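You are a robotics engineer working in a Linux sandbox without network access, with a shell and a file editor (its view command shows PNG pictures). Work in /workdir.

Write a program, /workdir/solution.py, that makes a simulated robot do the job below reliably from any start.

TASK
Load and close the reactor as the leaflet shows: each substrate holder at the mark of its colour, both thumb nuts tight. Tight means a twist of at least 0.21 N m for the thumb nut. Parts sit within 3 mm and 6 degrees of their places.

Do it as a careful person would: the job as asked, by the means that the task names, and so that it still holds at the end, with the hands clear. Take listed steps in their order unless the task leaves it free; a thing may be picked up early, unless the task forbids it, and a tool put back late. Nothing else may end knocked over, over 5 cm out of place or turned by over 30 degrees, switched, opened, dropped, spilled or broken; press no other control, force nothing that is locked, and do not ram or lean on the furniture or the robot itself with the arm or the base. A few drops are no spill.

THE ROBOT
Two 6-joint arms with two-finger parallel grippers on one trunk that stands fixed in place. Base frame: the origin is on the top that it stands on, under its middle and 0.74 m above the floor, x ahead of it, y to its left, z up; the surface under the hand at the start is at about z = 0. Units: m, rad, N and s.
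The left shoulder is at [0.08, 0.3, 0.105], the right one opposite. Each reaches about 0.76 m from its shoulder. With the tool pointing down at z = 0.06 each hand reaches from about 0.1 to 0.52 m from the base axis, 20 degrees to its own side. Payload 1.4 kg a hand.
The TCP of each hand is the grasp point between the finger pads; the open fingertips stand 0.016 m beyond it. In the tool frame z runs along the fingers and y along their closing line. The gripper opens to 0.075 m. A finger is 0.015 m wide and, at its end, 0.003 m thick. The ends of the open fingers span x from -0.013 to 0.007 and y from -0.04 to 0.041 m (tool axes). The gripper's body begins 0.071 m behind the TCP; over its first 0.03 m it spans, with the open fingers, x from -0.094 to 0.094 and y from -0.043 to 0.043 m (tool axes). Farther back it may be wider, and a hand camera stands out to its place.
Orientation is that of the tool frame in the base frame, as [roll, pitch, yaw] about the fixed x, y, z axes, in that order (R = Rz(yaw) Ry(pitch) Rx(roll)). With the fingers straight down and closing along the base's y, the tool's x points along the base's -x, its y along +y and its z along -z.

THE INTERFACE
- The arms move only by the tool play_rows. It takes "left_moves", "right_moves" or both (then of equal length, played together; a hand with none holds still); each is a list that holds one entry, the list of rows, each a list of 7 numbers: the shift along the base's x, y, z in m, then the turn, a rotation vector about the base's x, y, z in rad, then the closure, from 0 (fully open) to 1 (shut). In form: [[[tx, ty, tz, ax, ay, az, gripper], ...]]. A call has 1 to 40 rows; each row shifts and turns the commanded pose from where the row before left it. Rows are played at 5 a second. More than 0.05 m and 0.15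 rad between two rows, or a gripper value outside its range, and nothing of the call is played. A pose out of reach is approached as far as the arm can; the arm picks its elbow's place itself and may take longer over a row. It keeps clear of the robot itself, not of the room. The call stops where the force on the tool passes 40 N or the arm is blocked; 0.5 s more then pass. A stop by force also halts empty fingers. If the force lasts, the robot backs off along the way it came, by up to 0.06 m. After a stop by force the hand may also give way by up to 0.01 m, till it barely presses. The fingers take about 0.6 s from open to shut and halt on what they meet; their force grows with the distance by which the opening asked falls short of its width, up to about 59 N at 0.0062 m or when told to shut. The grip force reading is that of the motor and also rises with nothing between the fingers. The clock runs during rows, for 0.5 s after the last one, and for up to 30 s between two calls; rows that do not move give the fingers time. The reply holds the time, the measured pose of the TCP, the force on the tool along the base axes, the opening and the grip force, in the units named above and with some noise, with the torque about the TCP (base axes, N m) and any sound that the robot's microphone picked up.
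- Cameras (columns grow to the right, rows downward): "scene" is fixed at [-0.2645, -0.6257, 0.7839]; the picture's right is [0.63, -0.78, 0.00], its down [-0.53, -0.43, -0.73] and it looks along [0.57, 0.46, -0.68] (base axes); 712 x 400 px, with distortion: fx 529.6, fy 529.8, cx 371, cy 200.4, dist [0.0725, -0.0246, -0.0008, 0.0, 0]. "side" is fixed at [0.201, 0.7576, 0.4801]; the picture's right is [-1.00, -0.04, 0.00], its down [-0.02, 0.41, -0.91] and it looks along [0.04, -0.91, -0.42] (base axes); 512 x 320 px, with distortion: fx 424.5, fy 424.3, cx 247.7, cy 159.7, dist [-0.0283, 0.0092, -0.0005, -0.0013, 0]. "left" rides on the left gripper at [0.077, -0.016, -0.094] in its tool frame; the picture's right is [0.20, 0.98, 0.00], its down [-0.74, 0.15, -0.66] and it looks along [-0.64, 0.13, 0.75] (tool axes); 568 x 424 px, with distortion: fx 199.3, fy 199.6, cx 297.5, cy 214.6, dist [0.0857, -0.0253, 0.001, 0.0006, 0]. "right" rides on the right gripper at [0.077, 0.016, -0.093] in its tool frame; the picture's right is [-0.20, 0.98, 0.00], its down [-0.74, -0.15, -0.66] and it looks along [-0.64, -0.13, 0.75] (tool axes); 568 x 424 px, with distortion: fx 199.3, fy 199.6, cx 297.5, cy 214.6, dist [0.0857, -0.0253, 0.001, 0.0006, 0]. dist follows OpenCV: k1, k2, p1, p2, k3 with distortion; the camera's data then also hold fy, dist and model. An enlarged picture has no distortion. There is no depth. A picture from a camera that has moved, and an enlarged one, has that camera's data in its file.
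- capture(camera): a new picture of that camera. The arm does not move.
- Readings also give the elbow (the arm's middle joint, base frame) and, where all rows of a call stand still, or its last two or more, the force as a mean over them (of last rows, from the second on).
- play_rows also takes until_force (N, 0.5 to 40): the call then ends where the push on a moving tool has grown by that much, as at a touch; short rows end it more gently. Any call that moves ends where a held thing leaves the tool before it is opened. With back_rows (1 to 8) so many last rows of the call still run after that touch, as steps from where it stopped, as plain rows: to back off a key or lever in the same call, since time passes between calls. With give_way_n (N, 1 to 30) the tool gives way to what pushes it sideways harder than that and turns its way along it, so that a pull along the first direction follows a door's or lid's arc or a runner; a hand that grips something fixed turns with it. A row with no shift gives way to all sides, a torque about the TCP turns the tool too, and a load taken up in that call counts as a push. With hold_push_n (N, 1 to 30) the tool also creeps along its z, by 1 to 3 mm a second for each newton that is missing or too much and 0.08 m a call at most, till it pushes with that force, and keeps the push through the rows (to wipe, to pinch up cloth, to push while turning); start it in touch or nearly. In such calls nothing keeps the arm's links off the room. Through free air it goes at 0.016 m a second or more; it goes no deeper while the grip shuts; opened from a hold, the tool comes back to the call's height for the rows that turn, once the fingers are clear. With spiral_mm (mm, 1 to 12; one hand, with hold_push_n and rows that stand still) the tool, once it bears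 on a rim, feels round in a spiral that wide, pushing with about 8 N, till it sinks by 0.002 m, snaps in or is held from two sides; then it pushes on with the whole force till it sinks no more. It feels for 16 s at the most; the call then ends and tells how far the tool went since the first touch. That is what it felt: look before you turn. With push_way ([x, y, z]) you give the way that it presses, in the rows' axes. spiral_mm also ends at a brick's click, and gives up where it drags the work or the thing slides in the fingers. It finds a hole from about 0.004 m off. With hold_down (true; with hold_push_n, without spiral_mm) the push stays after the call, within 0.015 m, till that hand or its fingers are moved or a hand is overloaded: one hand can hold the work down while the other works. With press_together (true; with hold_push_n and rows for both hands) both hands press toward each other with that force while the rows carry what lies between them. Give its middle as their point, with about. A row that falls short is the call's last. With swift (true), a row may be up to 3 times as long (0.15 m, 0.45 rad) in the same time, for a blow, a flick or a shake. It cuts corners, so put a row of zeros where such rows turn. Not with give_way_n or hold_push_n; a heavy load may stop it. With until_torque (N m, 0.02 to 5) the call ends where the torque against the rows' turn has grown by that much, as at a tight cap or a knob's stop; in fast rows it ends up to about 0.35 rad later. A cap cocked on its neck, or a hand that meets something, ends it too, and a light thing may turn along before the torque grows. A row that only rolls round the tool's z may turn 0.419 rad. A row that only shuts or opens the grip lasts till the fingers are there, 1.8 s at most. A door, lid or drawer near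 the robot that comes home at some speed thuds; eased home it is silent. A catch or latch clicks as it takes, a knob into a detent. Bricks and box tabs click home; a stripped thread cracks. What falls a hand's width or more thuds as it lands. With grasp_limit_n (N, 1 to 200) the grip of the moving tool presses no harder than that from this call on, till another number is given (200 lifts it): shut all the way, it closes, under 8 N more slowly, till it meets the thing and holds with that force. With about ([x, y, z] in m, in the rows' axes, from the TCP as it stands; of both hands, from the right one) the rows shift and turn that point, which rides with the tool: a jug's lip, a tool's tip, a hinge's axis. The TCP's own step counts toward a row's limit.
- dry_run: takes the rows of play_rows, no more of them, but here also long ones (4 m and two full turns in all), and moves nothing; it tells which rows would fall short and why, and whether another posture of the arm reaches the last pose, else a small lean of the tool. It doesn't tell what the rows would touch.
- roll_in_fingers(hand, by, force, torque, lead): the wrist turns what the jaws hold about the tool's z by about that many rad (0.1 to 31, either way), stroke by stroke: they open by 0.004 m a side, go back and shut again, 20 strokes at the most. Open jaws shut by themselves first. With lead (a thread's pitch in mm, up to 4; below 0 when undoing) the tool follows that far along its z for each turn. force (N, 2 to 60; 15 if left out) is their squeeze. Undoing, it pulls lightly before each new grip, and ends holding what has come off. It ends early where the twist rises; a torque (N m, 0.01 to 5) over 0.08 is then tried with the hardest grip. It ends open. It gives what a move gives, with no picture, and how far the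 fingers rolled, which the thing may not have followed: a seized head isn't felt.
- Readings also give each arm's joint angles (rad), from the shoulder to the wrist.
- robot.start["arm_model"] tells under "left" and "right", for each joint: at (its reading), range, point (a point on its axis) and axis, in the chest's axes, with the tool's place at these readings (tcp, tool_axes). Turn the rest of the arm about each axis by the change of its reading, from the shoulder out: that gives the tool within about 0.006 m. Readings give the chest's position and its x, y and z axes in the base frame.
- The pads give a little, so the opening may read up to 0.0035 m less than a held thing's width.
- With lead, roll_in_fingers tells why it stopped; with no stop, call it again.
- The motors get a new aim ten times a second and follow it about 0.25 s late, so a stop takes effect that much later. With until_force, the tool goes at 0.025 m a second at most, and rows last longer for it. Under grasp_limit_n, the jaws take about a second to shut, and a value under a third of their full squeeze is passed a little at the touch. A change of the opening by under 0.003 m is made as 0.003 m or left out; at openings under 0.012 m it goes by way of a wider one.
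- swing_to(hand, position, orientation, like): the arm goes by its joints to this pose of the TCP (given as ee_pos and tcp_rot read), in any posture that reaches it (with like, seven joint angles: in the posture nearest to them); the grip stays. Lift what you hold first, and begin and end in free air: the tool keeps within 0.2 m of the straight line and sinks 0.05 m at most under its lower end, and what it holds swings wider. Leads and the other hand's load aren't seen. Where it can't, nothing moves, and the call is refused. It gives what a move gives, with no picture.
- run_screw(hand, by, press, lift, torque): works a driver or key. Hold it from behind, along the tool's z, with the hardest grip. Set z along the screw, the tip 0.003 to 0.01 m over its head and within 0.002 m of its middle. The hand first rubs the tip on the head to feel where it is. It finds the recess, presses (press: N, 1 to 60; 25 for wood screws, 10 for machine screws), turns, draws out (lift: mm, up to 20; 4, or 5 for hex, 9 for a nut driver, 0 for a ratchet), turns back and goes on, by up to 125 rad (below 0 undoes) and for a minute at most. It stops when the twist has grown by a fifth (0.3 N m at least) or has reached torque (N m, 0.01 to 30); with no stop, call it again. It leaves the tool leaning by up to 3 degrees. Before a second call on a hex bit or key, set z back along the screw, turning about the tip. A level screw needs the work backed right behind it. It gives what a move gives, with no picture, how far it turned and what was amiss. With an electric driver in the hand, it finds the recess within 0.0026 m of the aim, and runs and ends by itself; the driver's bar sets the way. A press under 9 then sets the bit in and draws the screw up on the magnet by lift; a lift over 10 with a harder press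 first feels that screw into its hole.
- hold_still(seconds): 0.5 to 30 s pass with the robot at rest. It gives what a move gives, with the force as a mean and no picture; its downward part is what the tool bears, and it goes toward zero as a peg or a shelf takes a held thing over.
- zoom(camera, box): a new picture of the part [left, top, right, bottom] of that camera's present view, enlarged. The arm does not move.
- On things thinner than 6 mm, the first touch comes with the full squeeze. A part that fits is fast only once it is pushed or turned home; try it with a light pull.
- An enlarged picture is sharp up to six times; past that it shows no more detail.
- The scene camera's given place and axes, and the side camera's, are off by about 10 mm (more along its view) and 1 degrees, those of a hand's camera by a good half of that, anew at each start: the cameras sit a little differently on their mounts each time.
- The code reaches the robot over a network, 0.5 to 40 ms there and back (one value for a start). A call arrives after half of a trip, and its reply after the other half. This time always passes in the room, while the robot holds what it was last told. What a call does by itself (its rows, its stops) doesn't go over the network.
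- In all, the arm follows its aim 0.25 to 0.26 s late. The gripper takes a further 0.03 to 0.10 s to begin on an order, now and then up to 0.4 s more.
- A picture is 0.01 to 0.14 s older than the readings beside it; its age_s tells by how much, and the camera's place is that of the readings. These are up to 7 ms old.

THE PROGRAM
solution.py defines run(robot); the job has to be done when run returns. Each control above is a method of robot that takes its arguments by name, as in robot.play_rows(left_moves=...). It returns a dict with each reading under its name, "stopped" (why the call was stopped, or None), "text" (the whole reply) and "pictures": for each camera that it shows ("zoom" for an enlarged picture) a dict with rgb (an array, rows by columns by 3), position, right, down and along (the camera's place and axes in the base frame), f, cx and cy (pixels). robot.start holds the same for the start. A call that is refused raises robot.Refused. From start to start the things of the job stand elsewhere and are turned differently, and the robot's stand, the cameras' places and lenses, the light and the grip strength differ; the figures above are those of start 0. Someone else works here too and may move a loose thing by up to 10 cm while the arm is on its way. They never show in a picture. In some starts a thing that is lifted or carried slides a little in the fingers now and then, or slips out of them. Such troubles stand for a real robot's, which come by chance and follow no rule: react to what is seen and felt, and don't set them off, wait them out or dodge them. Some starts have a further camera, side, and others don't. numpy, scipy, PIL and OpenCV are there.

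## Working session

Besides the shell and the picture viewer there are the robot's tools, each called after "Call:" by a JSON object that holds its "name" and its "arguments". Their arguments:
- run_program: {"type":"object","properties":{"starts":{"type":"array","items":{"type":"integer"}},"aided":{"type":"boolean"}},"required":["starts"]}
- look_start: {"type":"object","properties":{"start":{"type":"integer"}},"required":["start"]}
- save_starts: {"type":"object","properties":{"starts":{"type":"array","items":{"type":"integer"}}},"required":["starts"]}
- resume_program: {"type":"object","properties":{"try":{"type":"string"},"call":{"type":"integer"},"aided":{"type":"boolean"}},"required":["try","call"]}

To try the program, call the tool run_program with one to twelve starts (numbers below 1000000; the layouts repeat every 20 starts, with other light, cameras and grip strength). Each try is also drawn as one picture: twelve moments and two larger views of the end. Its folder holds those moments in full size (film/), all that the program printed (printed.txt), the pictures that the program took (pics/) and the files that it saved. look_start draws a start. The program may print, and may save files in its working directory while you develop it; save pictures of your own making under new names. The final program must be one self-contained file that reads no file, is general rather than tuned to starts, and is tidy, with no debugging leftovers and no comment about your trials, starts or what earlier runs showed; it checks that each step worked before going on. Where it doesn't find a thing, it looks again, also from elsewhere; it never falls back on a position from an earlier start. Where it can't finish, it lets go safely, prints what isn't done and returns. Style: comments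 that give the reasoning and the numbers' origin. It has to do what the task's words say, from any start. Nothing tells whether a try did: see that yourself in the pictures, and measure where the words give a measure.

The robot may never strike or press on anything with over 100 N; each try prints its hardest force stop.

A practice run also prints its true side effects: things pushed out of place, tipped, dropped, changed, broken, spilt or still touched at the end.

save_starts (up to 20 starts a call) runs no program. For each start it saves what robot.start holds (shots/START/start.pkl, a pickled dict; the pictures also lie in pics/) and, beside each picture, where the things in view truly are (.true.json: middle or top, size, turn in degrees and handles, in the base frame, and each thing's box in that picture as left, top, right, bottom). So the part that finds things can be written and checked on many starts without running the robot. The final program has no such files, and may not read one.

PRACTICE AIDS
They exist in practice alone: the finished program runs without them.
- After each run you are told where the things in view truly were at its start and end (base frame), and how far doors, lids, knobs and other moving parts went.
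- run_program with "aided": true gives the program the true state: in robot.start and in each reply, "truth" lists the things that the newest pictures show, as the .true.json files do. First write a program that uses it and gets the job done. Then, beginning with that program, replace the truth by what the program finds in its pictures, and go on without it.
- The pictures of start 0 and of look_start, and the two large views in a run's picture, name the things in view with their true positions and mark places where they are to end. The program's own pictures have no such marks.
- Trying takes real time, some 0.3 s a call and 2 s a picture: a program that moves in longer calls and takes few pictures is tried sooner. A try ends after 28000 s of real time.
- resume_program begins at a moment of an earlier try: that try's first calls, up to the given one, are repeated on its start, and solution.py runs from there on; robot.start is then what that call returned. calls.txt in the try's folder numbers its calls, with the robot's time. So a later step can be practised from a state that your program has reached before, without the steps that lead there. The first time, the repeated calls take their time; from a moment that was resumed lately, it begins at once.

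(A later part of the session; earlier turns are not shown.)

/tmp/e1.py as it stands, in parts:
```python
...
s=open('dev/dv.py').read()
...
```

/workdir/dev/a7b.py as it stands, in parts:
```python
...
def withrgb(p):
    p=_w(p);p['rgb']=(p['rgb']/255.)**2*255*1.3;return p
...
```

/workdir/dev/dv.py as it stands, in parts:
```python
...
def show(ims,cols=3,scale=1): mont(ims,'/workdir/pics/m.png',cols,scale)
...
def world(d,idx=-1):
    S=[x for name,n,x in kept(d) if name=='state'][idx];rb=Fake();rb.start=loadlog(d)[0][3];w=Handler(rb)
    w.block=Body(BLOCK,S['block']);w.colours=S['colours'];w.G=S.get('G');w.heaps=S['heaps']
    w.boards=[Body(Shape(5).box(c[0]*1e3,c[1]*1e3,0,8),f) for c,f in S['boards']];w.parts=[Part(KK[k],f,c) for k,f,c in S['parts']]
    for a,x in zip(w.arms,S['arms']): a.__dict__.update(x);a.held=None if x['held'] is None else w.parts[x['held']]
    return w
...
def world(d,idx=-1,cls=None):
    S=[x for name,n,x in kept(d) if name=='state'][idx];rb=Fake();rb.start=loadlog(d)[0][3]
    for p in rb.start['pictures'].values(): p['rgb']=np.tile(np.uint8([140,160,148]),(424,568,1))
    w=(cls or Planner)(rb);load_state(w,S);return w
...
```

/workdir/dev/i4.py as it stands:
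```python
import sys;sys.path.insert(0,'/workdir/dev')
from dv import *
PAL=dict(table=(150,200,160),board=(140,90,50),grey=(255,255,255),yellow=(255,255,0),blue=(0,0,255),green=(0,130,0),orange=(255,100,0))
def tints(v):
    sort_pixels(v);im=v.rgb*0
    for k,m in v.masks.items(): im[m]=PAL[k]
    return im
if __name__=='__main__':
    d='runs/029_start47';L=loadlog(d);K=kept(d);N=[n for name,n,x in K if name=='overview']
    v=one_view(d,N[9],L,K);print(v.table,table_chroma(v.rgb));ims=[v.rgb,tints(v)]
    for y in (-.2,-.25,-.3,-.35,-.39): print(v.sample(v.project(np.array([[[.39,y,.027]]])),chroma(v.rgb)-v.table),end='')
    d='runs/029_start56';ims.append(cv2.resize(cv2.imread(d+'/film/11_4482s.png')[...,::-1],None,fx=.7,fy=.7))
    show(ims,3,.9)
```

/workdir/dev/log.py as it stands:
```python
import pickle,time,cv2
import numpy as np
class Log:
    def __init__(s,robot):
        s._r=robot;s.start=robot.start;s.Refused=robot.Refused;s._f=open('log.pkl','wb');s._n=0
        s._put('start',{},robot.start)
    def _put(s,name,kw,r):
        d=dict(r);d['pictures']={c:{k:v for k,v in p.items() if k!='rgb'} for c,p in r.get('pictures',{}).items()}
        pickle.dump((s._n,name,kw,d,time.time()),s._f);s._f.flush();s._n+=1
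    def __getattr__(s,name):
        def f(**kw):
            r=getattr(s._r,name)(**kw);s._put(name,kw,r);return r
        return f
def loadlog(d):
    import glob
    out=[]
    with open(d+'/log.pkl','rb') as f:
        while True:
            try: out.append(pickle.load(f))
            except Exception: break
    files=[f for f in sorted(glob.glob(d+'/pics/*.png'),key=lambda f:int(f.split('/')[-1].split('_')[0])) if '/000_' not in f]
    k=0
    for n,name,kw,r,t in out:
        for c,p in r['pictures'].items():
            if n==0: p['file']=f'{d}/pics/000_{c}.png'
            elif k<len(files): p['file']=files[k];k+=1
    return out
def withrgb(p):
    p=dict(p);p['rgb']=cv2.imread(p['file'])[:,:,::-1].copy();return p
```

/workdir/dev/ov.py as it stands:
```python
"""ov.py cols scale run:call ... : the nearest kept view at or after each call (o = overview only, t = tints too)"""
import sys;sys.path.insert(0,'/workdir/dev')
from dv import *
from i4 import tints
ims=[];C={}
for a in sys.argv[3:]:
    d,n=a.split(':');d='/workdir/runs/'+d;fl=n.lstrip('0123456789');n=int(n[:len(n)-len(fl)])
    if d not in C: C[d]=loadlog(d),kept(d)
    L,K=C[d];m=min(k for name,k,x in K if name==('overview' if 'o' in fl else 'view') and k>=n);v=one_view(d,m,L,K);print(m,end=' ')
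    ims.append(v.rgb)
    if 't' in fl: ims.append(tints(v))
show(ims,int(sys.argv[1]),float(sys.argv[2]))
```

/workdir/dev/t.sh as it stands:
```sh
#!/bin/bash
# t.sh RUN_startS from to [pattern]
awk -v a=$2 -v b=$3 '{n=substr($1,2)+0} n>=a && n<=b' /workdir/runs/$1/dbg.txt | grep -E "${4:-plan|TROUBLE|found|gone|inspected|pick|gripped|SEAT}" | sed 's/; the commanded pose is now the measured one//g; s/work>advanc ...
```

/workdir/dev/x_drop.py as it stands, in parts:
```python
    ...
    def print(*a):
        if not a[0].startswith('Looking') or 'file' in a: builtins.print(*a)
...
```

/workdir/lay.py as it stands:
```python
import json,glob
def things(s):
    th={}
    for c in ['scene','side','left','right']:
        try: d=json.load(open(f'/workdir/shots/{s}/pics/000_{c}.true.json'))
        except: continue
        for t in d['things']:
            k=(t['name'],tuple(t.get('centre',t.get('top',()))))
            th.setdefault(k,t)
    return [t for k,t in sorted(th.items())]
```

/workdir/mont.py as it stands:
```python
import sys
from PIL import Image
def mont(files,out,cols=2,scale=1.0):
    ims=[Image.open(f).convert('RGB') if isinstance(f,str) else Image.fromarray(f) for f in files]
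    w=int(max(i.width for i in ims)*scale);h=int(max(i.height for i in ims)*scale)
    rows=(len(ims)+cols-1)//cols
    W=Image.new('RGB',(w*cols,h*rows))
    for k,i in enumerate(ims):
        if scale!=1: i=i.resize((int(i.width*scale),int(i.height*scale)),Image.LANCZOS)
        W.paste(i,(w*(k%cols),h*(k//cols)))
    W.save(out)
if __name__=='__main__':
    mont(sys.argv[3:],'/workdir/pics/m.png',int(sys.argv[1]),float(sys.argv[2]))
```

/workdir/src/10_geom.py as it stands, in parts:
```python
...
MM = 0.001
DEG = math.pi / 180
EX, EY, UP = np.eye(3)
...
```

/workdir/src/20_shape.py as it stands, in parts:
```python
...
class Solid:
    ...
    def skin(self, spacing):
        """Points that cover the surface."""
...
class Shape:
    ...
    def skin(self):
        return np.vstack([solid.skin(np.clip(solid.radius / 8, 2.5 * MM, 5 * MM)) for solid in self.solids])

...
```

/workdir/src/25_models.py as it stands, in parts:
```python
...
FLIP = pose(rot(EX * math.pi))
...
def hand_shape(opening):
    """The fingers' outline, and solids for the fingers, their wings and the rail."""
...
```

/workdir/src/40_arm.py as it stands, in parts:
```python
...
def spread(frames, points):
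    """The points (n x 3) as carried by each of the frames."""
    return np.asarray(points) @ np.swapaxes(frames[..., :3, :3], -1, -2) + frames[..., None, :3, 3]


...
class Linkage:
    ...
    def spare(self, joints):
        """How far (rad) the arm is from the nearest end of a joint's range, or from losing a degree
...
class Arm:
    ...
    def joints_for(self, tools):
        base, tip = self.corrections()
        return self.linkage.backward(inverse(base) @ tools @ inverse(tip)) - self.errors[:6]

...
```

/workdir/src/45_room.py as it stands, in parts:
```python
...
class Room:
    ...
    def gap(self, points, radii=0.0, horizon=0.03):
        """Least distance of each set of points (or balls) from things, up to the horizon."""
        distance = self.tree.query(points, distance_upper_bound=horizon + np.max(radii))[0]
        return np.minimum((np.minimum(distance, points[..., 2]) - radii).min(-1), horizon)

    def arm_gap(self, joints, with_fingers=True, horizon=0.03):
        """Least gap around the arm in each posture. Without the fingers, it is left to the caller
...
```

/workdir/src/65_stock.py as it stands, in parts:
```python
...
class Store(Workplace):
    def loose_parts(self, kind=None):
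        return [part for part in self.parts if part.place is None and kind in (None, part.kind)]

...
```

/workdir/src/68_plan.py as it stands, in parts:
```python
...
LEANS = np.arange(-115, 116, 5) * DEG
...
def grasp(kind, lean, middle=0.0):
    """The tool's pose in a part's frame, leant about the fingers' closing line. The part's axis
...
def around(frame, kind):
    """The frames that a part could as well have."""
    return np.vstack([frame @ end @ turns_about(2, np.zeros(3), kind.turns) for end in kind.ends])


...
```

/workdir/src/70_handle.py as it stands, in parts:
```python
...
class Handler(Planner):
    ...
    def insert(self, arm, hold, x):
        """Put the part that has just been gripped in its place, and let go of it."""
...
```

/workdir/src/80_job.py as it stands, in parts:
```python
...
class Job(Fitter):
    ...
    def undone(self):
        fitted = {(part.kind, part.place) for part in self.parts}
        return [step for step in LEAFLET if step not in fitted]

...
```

View /workdir/pics/m.png

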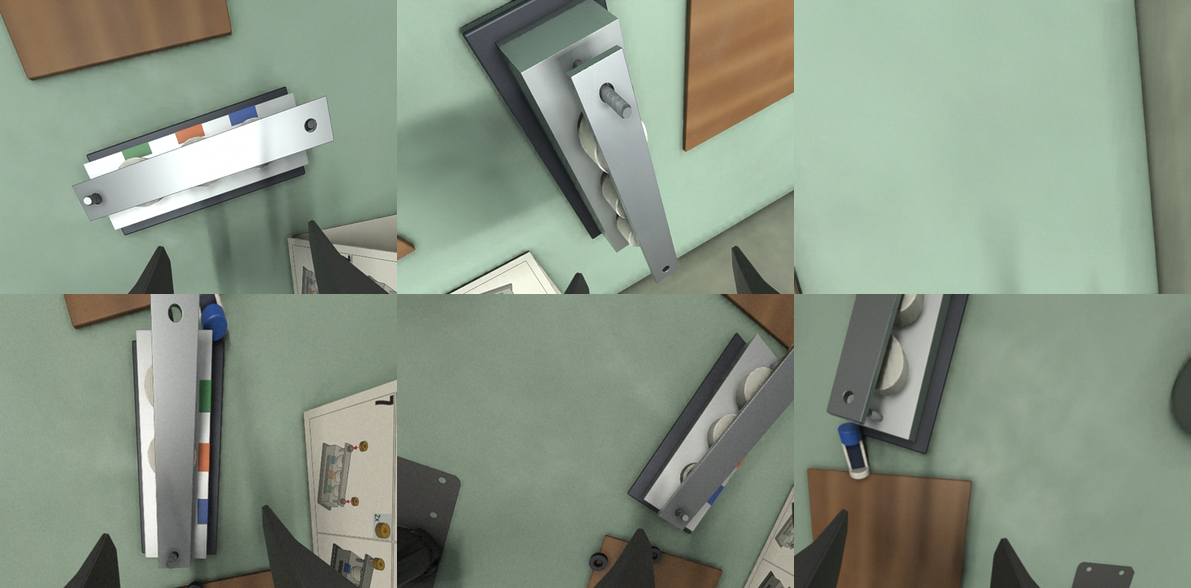

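```bash
cd /workdir
W=130 dev/t.sh 031_start82 362 460 "found|confirm|inspected|TROUBLE|gone" | head -14;  W=130 dev/t.sh 031_start82 725 775 "found|confirm|inspected|TROUBLE|gone|plan|pick|fingers"; W=130 dev/t.sh 031_start82 1250 1380 "found|inspected|TROUBLE|gone|plan|drop"; python dev/ov.py 4 0.55 031_start82:366o 031_start82:405 031_start82:411 031_start82:726 031_start82:1372 031_start86:760 031_start96:757 031_start93:735
```

```text
[364 555s] TROUBLE DROPPED work>g>advance>advance>move_part>insert>bring>go_to_first>follow>follow>play
[383 581s] confirm holder [321.79 290.7 38. ] None
[390 597s] confirm holder [329.99 293.12 38. ] None
[397 611s] found green holder [361.36 297.57 35.11] [0. 0. 1.] 0.7009
[411 633s] TROUBLE the green holder is not where it was work>g>advance>advance>move_part>inspect
[417 640s] confirm holder [359.58 299.85 38. ] (0.7905281175065924, True, np.False_)
[421 652s] confirm holder [338.65 292.2 38. ] None
[422 652s] confirm holder [338.98 298.62 20.57] None
[430 666s] confirm holder [323.34 292.38 38. ] None
[431 666s] confirm holder [333.34 294.38 38. ] None
[459 749s] confirm holder [ 415.37 -247.97 20.57] None
[726 1346s] fingers 0.051 0.0506 0
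[731 1353s] inspected lid [369.46 312.72 20.54] [ 0. -0. 1.] 0.7916
[731 1353s] plan lid left cost 0.3328 end 0 lean 0 None
[734 1360s] pick lid 0.7519 [-0.54 -4.37 1.55 -0.75 0.13 1.12]
[736 1363s] pick lid 0.7948 [-0.53 -1.65 -0.19 -0.21 0.19 -0.56]
[741 1376s] fingers 0 0.0486 59.8
[742 1378s] fingers 0.06 0.0595 0
[742 1378s] TROUBLE the fingers have missed the lid work>g>advance>advance>move_part>pick
[749 1388s] inspected lid [361.82 307.29 20.55] [-0. 0. 1.] 0.9729
[749 1388s] plan lid left cost 0.3329 end 0 lean 0 None
[755 1402s] pick lid 0.9001 [ 0.56 -3.69 0.59 0.5 0.24 0.02]
[759 1408s] pick lid 0.9224 [ 0.3 1.41 0.33 0.53 0.15 -0.09]
[764 1418s] fingers 0 0 46.2
[765 1419s] fingers 0.06 0.0598 0
[765 1419s] TROUBLE the fingers have missed the lid work>g>advance>advance>move_part>pick
[774 1435s] TROUBLE the lid is not where it was work>g>advance>advance>move_part>inspect
[1252 2244s] TROUBLE DROPPED work>g>advance>advance>move_part>insert>bring>go_to_first>follow>follow>play
[1266 2264s] found thumb nut [ 340.91 -385.06 19.29] [-0.07 0.14 0.99] 0.8385
[1271 2275s] drop -2.237 [-0.33 -0.01 0. ]
[1271 2275s] inspected thumb nut [ 338.28 -384.25 16.51] [0. 0. 1.] 0.993
[1271 2275s] plan thumb nut right cost 0.5137 end 0 lean -5 None
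[1375 2525s] drop -2.229 [-1.99 0.7 0. ]
[1375 2525s] inspected thumb nut [ 475.48 -109.61 15.94] [ 0.73 -0.68 0. ] 0.862
[1375 2525s] TROUBLE there is no way to take the thumb nut to its place work>g>advance>advance>move_part>plan
[1379 2531s] drop -3.471 [-1.76 1. 0. ]
[1379 2531s] inspected thumb nut [ 472.93 -111.13 15.93] [ 0.73 -0.68 -0. ] 0.8929
[1379 2531s] TROUBLE there is no way to take the thumb nut to its place work>g>advance>advance>move_part>plan
379 406 411 728 1372 764 758 735 
```

View /workdir/pics/m.png

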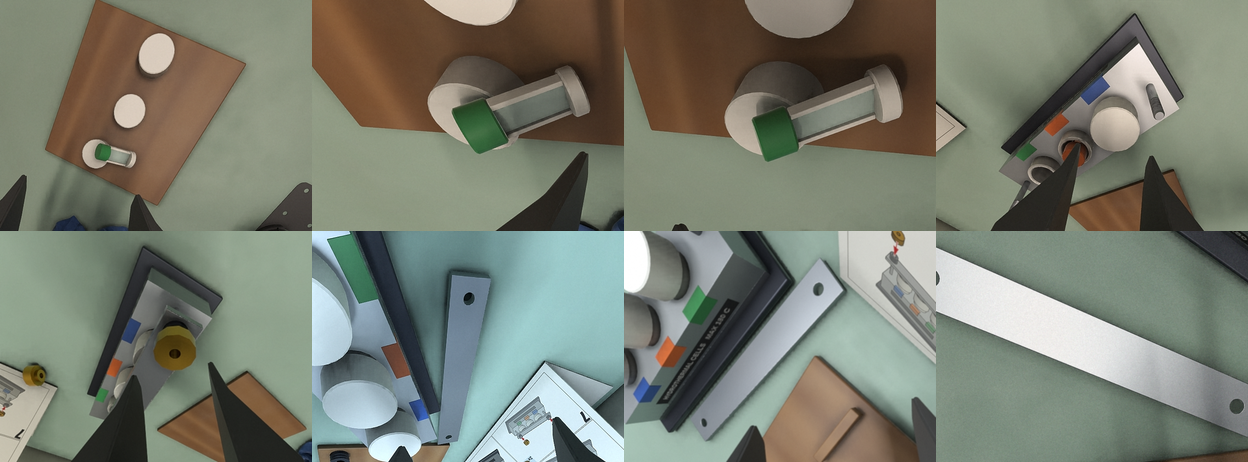

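```bash
cd /workdir
W=150 dev/t.sh 031_start86 760 792 "inspected|plan|pick|fingers|steer|drop" | sed 's/left \[[^]]*\]//; s/\] \[[^]]*\]$/]/'; cat dev/x_load.py; cat > dev/m3.py <<'EOF'
import sys;sys.path.insert(0,'/workdir/dev')
import dv;from dv import *
for a in sys.argv[1:]:
    w=world('runs/'+a,cls=Job);k,x=[s for s in w.undone() if w.loose_parts(s[0])][0 if '82' not in a else -1];p=w.loose_parts(k)[0];print(a,p.name,p.at,p.axis)
    holds = np.array([[end @ grasp(k, lean) for lean in LEANS] for end in (np.eye(4), FLIP)])
    T=(around(p.frame,k)@holds[:,:,None]).reshape(-1,4,4);T=T[T[:,2,2]<-.3]
    for arm in w.arms:
        room=w.room(arm,[p],alone=True);J=arm.joints_for(T);ok=(arm.linkage.spare(J)>.06)&(abs(J[:,5])<1.79);print(arm.name,'reach',ok.sum())
        if not ok.any(): continue
        wide=room.arm_gap(J[ok],with_fingers=False);skin=hand_shape(k.width+.007).skin;m=np.clip(-0.1*skin[:,2],0,5*MM)
        P=spread(T[ok],skin);D=np.minimum(room.tree.query(P)[0],P[...,2])-m;g2=room.gap(P+.01*UP)
        for i in np.argsort(-np.minimum(D.min(1),wide))[:4]: print('  lean %.0f wide %.1f gap %.1f gap2 %.1f'%(np.arccos(-T[ok][i,2,2])/DEG,wide[i]*1e3,D[i].min()*1e3,g2[i]*1e3),skin[D[i].argmin()]*1e3,P[i,D[i].argmin()]*1e3)
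EOF
python dev/m3.py 031_start86 031_start96 031_start82
```

```text
[764 1270s] drop 0.2584 [ 0.31 -1.12 0. ]
[764 1270s] inspected clamp bar [ 360.06 -137.62 3.58] [-0. 0. 1.] 0.8974
[764 1270s] TROUBLE there is no way to take the clamp bar to its place work>g>advance>advance>move_part>plan
[765 1273s] steer 2  [-0.2 -1.46 1.02] trim [-27. -11. 20. -34. 4. -4.] F [1. 0.3 1.3]
[766 1275s] steer 2  [1. 1.43 1.58] trim [-3. -3. 17. 6. 1. -8.] F [-0.1 0.3 0.1]
[768 1277s] drop -0.985 [0.33 1.3 0. ]
[768 1277s] inspected clamp bar [ 360.76 -139.63 3.48] [0.01 0. 1. ] 0.9307
[768 1277s] TROUBLE there is no way to take the clamp bar to its place work>g>advance>advance>move_part>plan
[769 1280s] steer 2  [ 0.03 -1.74 0.77] trim [-27. -11. 20. -34. 4. -4.] F [0.7 1.6 1.6]
[770 1282s] steer 2  [0.32 0.36 0.05] trim [-6. -1. 4. 3. 1. -6.] F [1.2 2.4 1.8]
[776 1288s] drop -2.38 [-2.53 5.35 0. ]
[776 1288s] inspected clamp bar [ 358.83 -137.24 7.37] [0.11 0.05 0.99] 0.8691
[776 1288s] plan clamp bar right cost 0.9184 end 0 lean 5 None
[779 1295s] pick clamp bar 0.8215 [ 0.54 -2.11 -0.57 -0.59 -0.39 -6.81]
[780 1298s] steer 11  [ 1.14 0.55 -0.88] trim [ -6. -10. 22. -20. -1. -10.] F [-0.2 -0.7 -0.7] [-0.01 -0.03 
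[781 1298s] pick clamp bar 0.8307 [0.4 0.81 0.11 0.91 0.15 1.71]
[782 1300s] steer 5  [ 1.54 -1.05 -6.37] trim [ -6. -0. 26. -31. -1. -10.] F [2.9 2. 4.5]
[783 1302s] steer 3  [ 1.14 -0.48 -5.68] trim [ -8. 8. 30. -40. -1. -10.] F [-1.5 0.6 6.5]
[784 1304s] steer 3  [ 1.37 -0.75 -5.7 ] trim [ -8. 19. 30. -40. -1. -10.] F [3.7 3.2 9.3]
[785 1306s] steer 3  [ 0.64 -0.49 -5.86] trim [ -9. 29. 30. -40. -1. -10.] F [1.5 2. 8.9]
[786 1307s] fingers 0 0 40.7
[787 1309s] fingers 0.05 0.0503 0.1
[787 1309s] TROUBLE the fingers have missed the clamp bar work>g>advance>advance>move_part>pick
[788 1310s] steer 2  [-1.51 -3.21 -1.25] trim [-27. -8. -0. -34. 4. -4.] F [0.5 1.1 1.3]
[789 1312s] steer 2  [-2.3 -0.31 -0.56] trim [ -9. 29. 30. -40. -1. -10.] F [-3.4 -1.5 5.4]
[790 1314s] steer 5  [-0.13 0.08 14.91] trim [ -9. 8. 18. -21. -1. -10.] F [-3.2 -2.9 -1.8]
[792 1318s] drop 0.6953 [-0.64 -0.2 0. ]
[792 1318s] inspected clamp bar [ 358.79 -137.72 3.42] [-0. -0. 1.] 0.904
[792 1318s] TROUBLE there is no way to take the clamp bar to its place work>g>advance>advance>move_part>plan
def load_state(w,S):
    K={k.name:k for k,_ in LEAFLET}
    w.block=Body(BLOCK,S['block']);w.colours=S['colours'];w.heaps=S['heaps']
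    w.boards=[Body(RISER if c[2]>0.015 else Shape(5).box(c[0]*1e3,c[1]*1e3,0,8),f) for c,f in S['boards']]
    w.parts=[Part(K[k],f,c) for k,f,c,_ in S['parts']]
    for p,x in zip(w.parts,S['parts']): p.place=x[3]
    for a,d in zip(w.arms,S['arms']):
        a.__dict__.update(d);a.held=None if d['held'] is None else w.parts[d['held']]
031_start86 clamp bar [ 0.36 -0.14  0.01] [0.01 0.04 1.  ]
left reach 14
  lean 22 wide 30.0 gap -0.9 gap2 4.1 [ -6.7  -55.   -56.75] [ 302.09 -138.37   78.55]
  lean 27 wide 30.0 gap -1.0 gap2 4.0 [ -6.7 -55.  -52. ] [ 300.96 -135.07   72.8 ]
  lean 17 wide 30.0 gap -1.4 gap2 3.1 [-26.8  -35.24 -28.04] [ 330.57 -164.42   57.57]
  lean 37 wide 29.6 gap -2.1 gap2 4.1 [  8.  -47.5 -49.5] [ 301.85 -113.62   57.65]
right reach 41
  lean 12 wide 30.0 gap -0.9 gap2 4.0 [ -6.7  55.  -52. ] [ 301.85 -137.97   72.15]
  lean 7 wide 30.0 gap -1.0 gap2 4.0 [-11.6  55.  -52. ] [ 302.   -138.42   72.66]
  lean 7 wide 28.1 gap -1.1 gap2 1.0 [-17.14 -35.24 -28.04] [ 329.91 -162.61   52.19]
  lean 17 wide 29.9 gap -1.4 gap2 3.1 [-26.8  -35.24 -28.04] [ 330.57 -164.42   57.57]
031_start96 clamp bar [ 0.36 -0.13  0.  ] [-0.   -0.01  1.  ]
left reach 13
  lean 45 wide 0.9 gap -3.9 gap2 1.1 [-26.3   55.   -75.75] [322.94 -69.61  90.36]
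  lean 25 wide 29.9 gap -4.1 gap2 0.9 [ -6.7  55.  -71. ] [337.02 -71.24  86.61]
  lean 40 wide 13.8 gap -4.1 gap2 0.5 [ -1.8   55.   -66.25] [317.53 -68.8   70.58]
  lean 20 wide 28.7 gap -4.3 gap2 1.1 [  3.1  55.  -61.5] [337.93 -71.26  76.14]
right reach 21
  lean 1 wide 20.2 gap -3.7 gap2 1.3 [-11.6  55.  -71. ] [376.92 -75.98  89.09]
  lean 5 wide 15.6 gap -3.8 gap2 1.4 [-31.2   55.   -66.25] [389.58 -77.46  87.39]
  lean 20 wide 12.3 gap -3.8 gap2 0.7 [-55.14  47.5  -49.5 ] [436.69 -90.21  46.6 ]
  lean 25 wide 2.9 gap -4.1 gap2 0.9 [ -6.7  55.  -71. ] [337.02 -71.24  86.61]
031_start82 thumb nut [ 0.47 -0.11  0.02] [ 0.73 -0.68  0.  ]
left reach 37
  lean 46 wide -15.3 gap -1.1 gap2 5.8 [ 7.   21.85 16.  ] [480.07 -94.58  -1.14]
  lean 62 wide -17.3 gap -7.2 gap2 2.6 [  8.  55. -52.] [487.02 -27.78  -2.18]
  lean 48 wide -17.9 gap -3.6 gap2 6.4 [  7.   -21.85  16.  ] [ 459.75 -115.46   -3.64]
  lean 66 wide -19.4 gap -11.9 gap2 2.2 [  8.  55. -52.] [476.95 -27.41  -6.85]
right reach 137
  lean 36 wide 30.0 gap -1.8 gap2 8.2 [-5.   21.85 16.  ] [ 457.42 -115.04   -1.82]
  lean 38 wide 30.0 gap -2.1 gap2 7.9 [-5.   21.85 16.  ] [ 462.53 -119.56   -2.07]
  lean 36 wide 24.0 gap -2.2 gap2 6.0 [-89.14  46.   -49.5 ] [ 529.18 -169.94  103.53]
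  lean 38 wide 13.3 gap -2.5 gap2 7.5 [  7.   -21.85  16.  ] [ 462.74 -119.34   -2.49]
```

```bash
cd /workdir && cat > dev/m4.py <<'EOF'
import sys;sys.path.insert(0,'/workdir/dev')
from dv import *
L=loadlog('runs/005_start15');Z=[r['pictures']['zoom'] for n,name,kw,r,t in L if name=='zoom'][:20]
show([withrgb(z)['rgb'] for z in Z[0:20:2]][:9],3,0.75)
EOF
python dev/m4.py
```

```text
(no output)
```

View /workdir/pics/m.png

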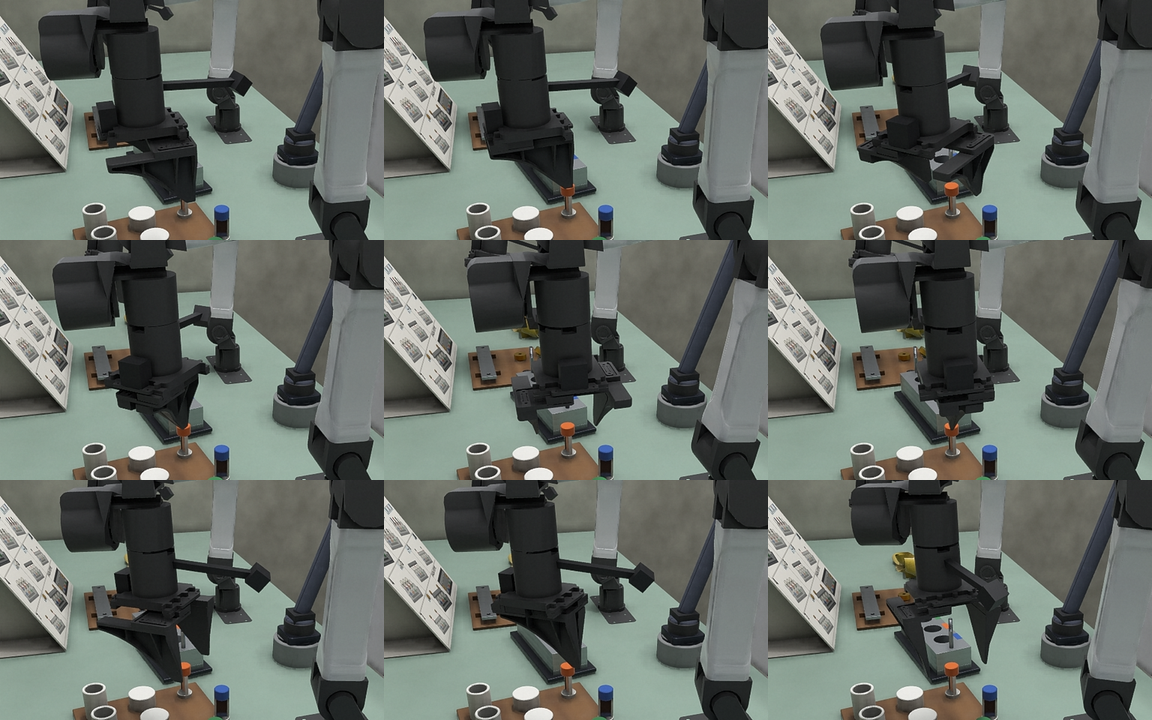

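```bash
cd /workdir && ls && wc -l src/*.py && cat build.sh
```

```text
__pycache__
build.sh
dev
lay.py
mont.py
pics
runs
shots
solution.py
src
start0
    14 src/00_head.py
    28 src/05_dbg.py
    91 src/10_geom.py
   128 src/20_shape.py
    82 src/25_models.py
   217 src/30_fit.py
   376 src/40_arm.py
    96 src/45_room.py
    74 src/50_see.py
   196 src/55_recognise.py
   189 src/60_survey.py
   204 src/65_stock.py
   150 src/68_plan.py
   336 src/70_handle.py
    81 src/75_nuts.py
   161 src/80_job.py
  2423 total
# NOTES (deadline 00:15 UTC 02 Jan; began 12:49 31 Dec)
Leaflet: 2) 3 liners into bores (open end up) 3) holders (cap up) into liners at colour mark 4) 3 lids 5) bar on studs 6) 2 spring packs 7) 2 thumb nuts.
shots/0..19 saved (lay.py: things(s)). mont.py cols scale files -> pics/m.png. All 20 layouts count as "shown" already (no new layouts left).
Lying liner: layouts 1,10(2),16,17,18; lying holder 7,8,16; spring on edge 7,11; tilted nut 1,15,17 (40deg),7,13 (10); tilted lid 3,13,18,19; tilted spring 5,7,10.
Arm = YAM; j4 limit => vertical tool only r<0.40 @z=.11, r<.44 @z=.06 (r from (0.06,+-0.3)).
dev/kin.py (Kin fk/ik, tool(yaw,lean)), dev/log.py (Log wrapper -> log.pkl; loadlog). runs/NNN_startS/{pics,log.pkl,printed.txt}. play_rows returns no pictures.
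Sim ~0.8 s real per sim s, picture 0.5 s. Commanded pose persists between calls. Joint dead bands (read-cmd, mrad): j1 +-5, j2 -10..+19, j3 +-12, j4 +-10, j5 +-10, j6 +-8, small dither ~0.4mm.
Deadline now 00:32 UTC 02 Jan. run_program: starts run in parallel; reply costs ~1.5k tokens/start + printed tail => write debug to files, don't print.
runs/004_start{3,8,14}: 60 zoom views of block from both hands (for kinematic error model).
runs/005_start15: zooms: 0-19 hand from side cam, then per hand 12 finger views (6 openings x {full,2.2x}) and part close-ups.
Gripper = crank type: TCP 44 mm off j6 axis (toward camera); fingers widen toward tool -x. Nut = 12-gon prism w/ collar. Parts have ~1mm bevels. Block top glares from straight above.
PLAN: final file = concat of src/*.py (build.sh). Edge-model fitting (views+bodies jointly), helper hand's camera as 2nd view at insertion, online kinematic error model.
Error model (found): joint offsets sd 30 mrad (j4-6 up to 90), cam mount 5mm/7mrad, base 8mm/8mrad, little sag; rest <1.5mm. Single block view has ~4 mrad (about block) + 1mm depth noise. cx,cy are from pixel corner (-0.5).
Block (mm): plate 240x100x10; body 220x70.4, top z 56.2; bores x=0,+-56 r18.35; studs x=+-98 r4 top 116; marks x+-14, y -24..-35 (blue x=-56, orange, green +56 in starts seen).
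src/10_geom,20_shape,30_fit written (View, Body, fit, support). dev/dv.py = dev helpers (draw, show, zooms, shape_ba).
#!/bin/bash
# ./build.sh final | ./build.sh [extra files appended after src]
cd /workdir
if [ "$1" = final ]; then cat src/*.py | grep -v '#DBG$' > solution.py; else cat src/*.py "$@" > solution.py; fi
python -m py_compile solution.py && wc -l solution.py
```

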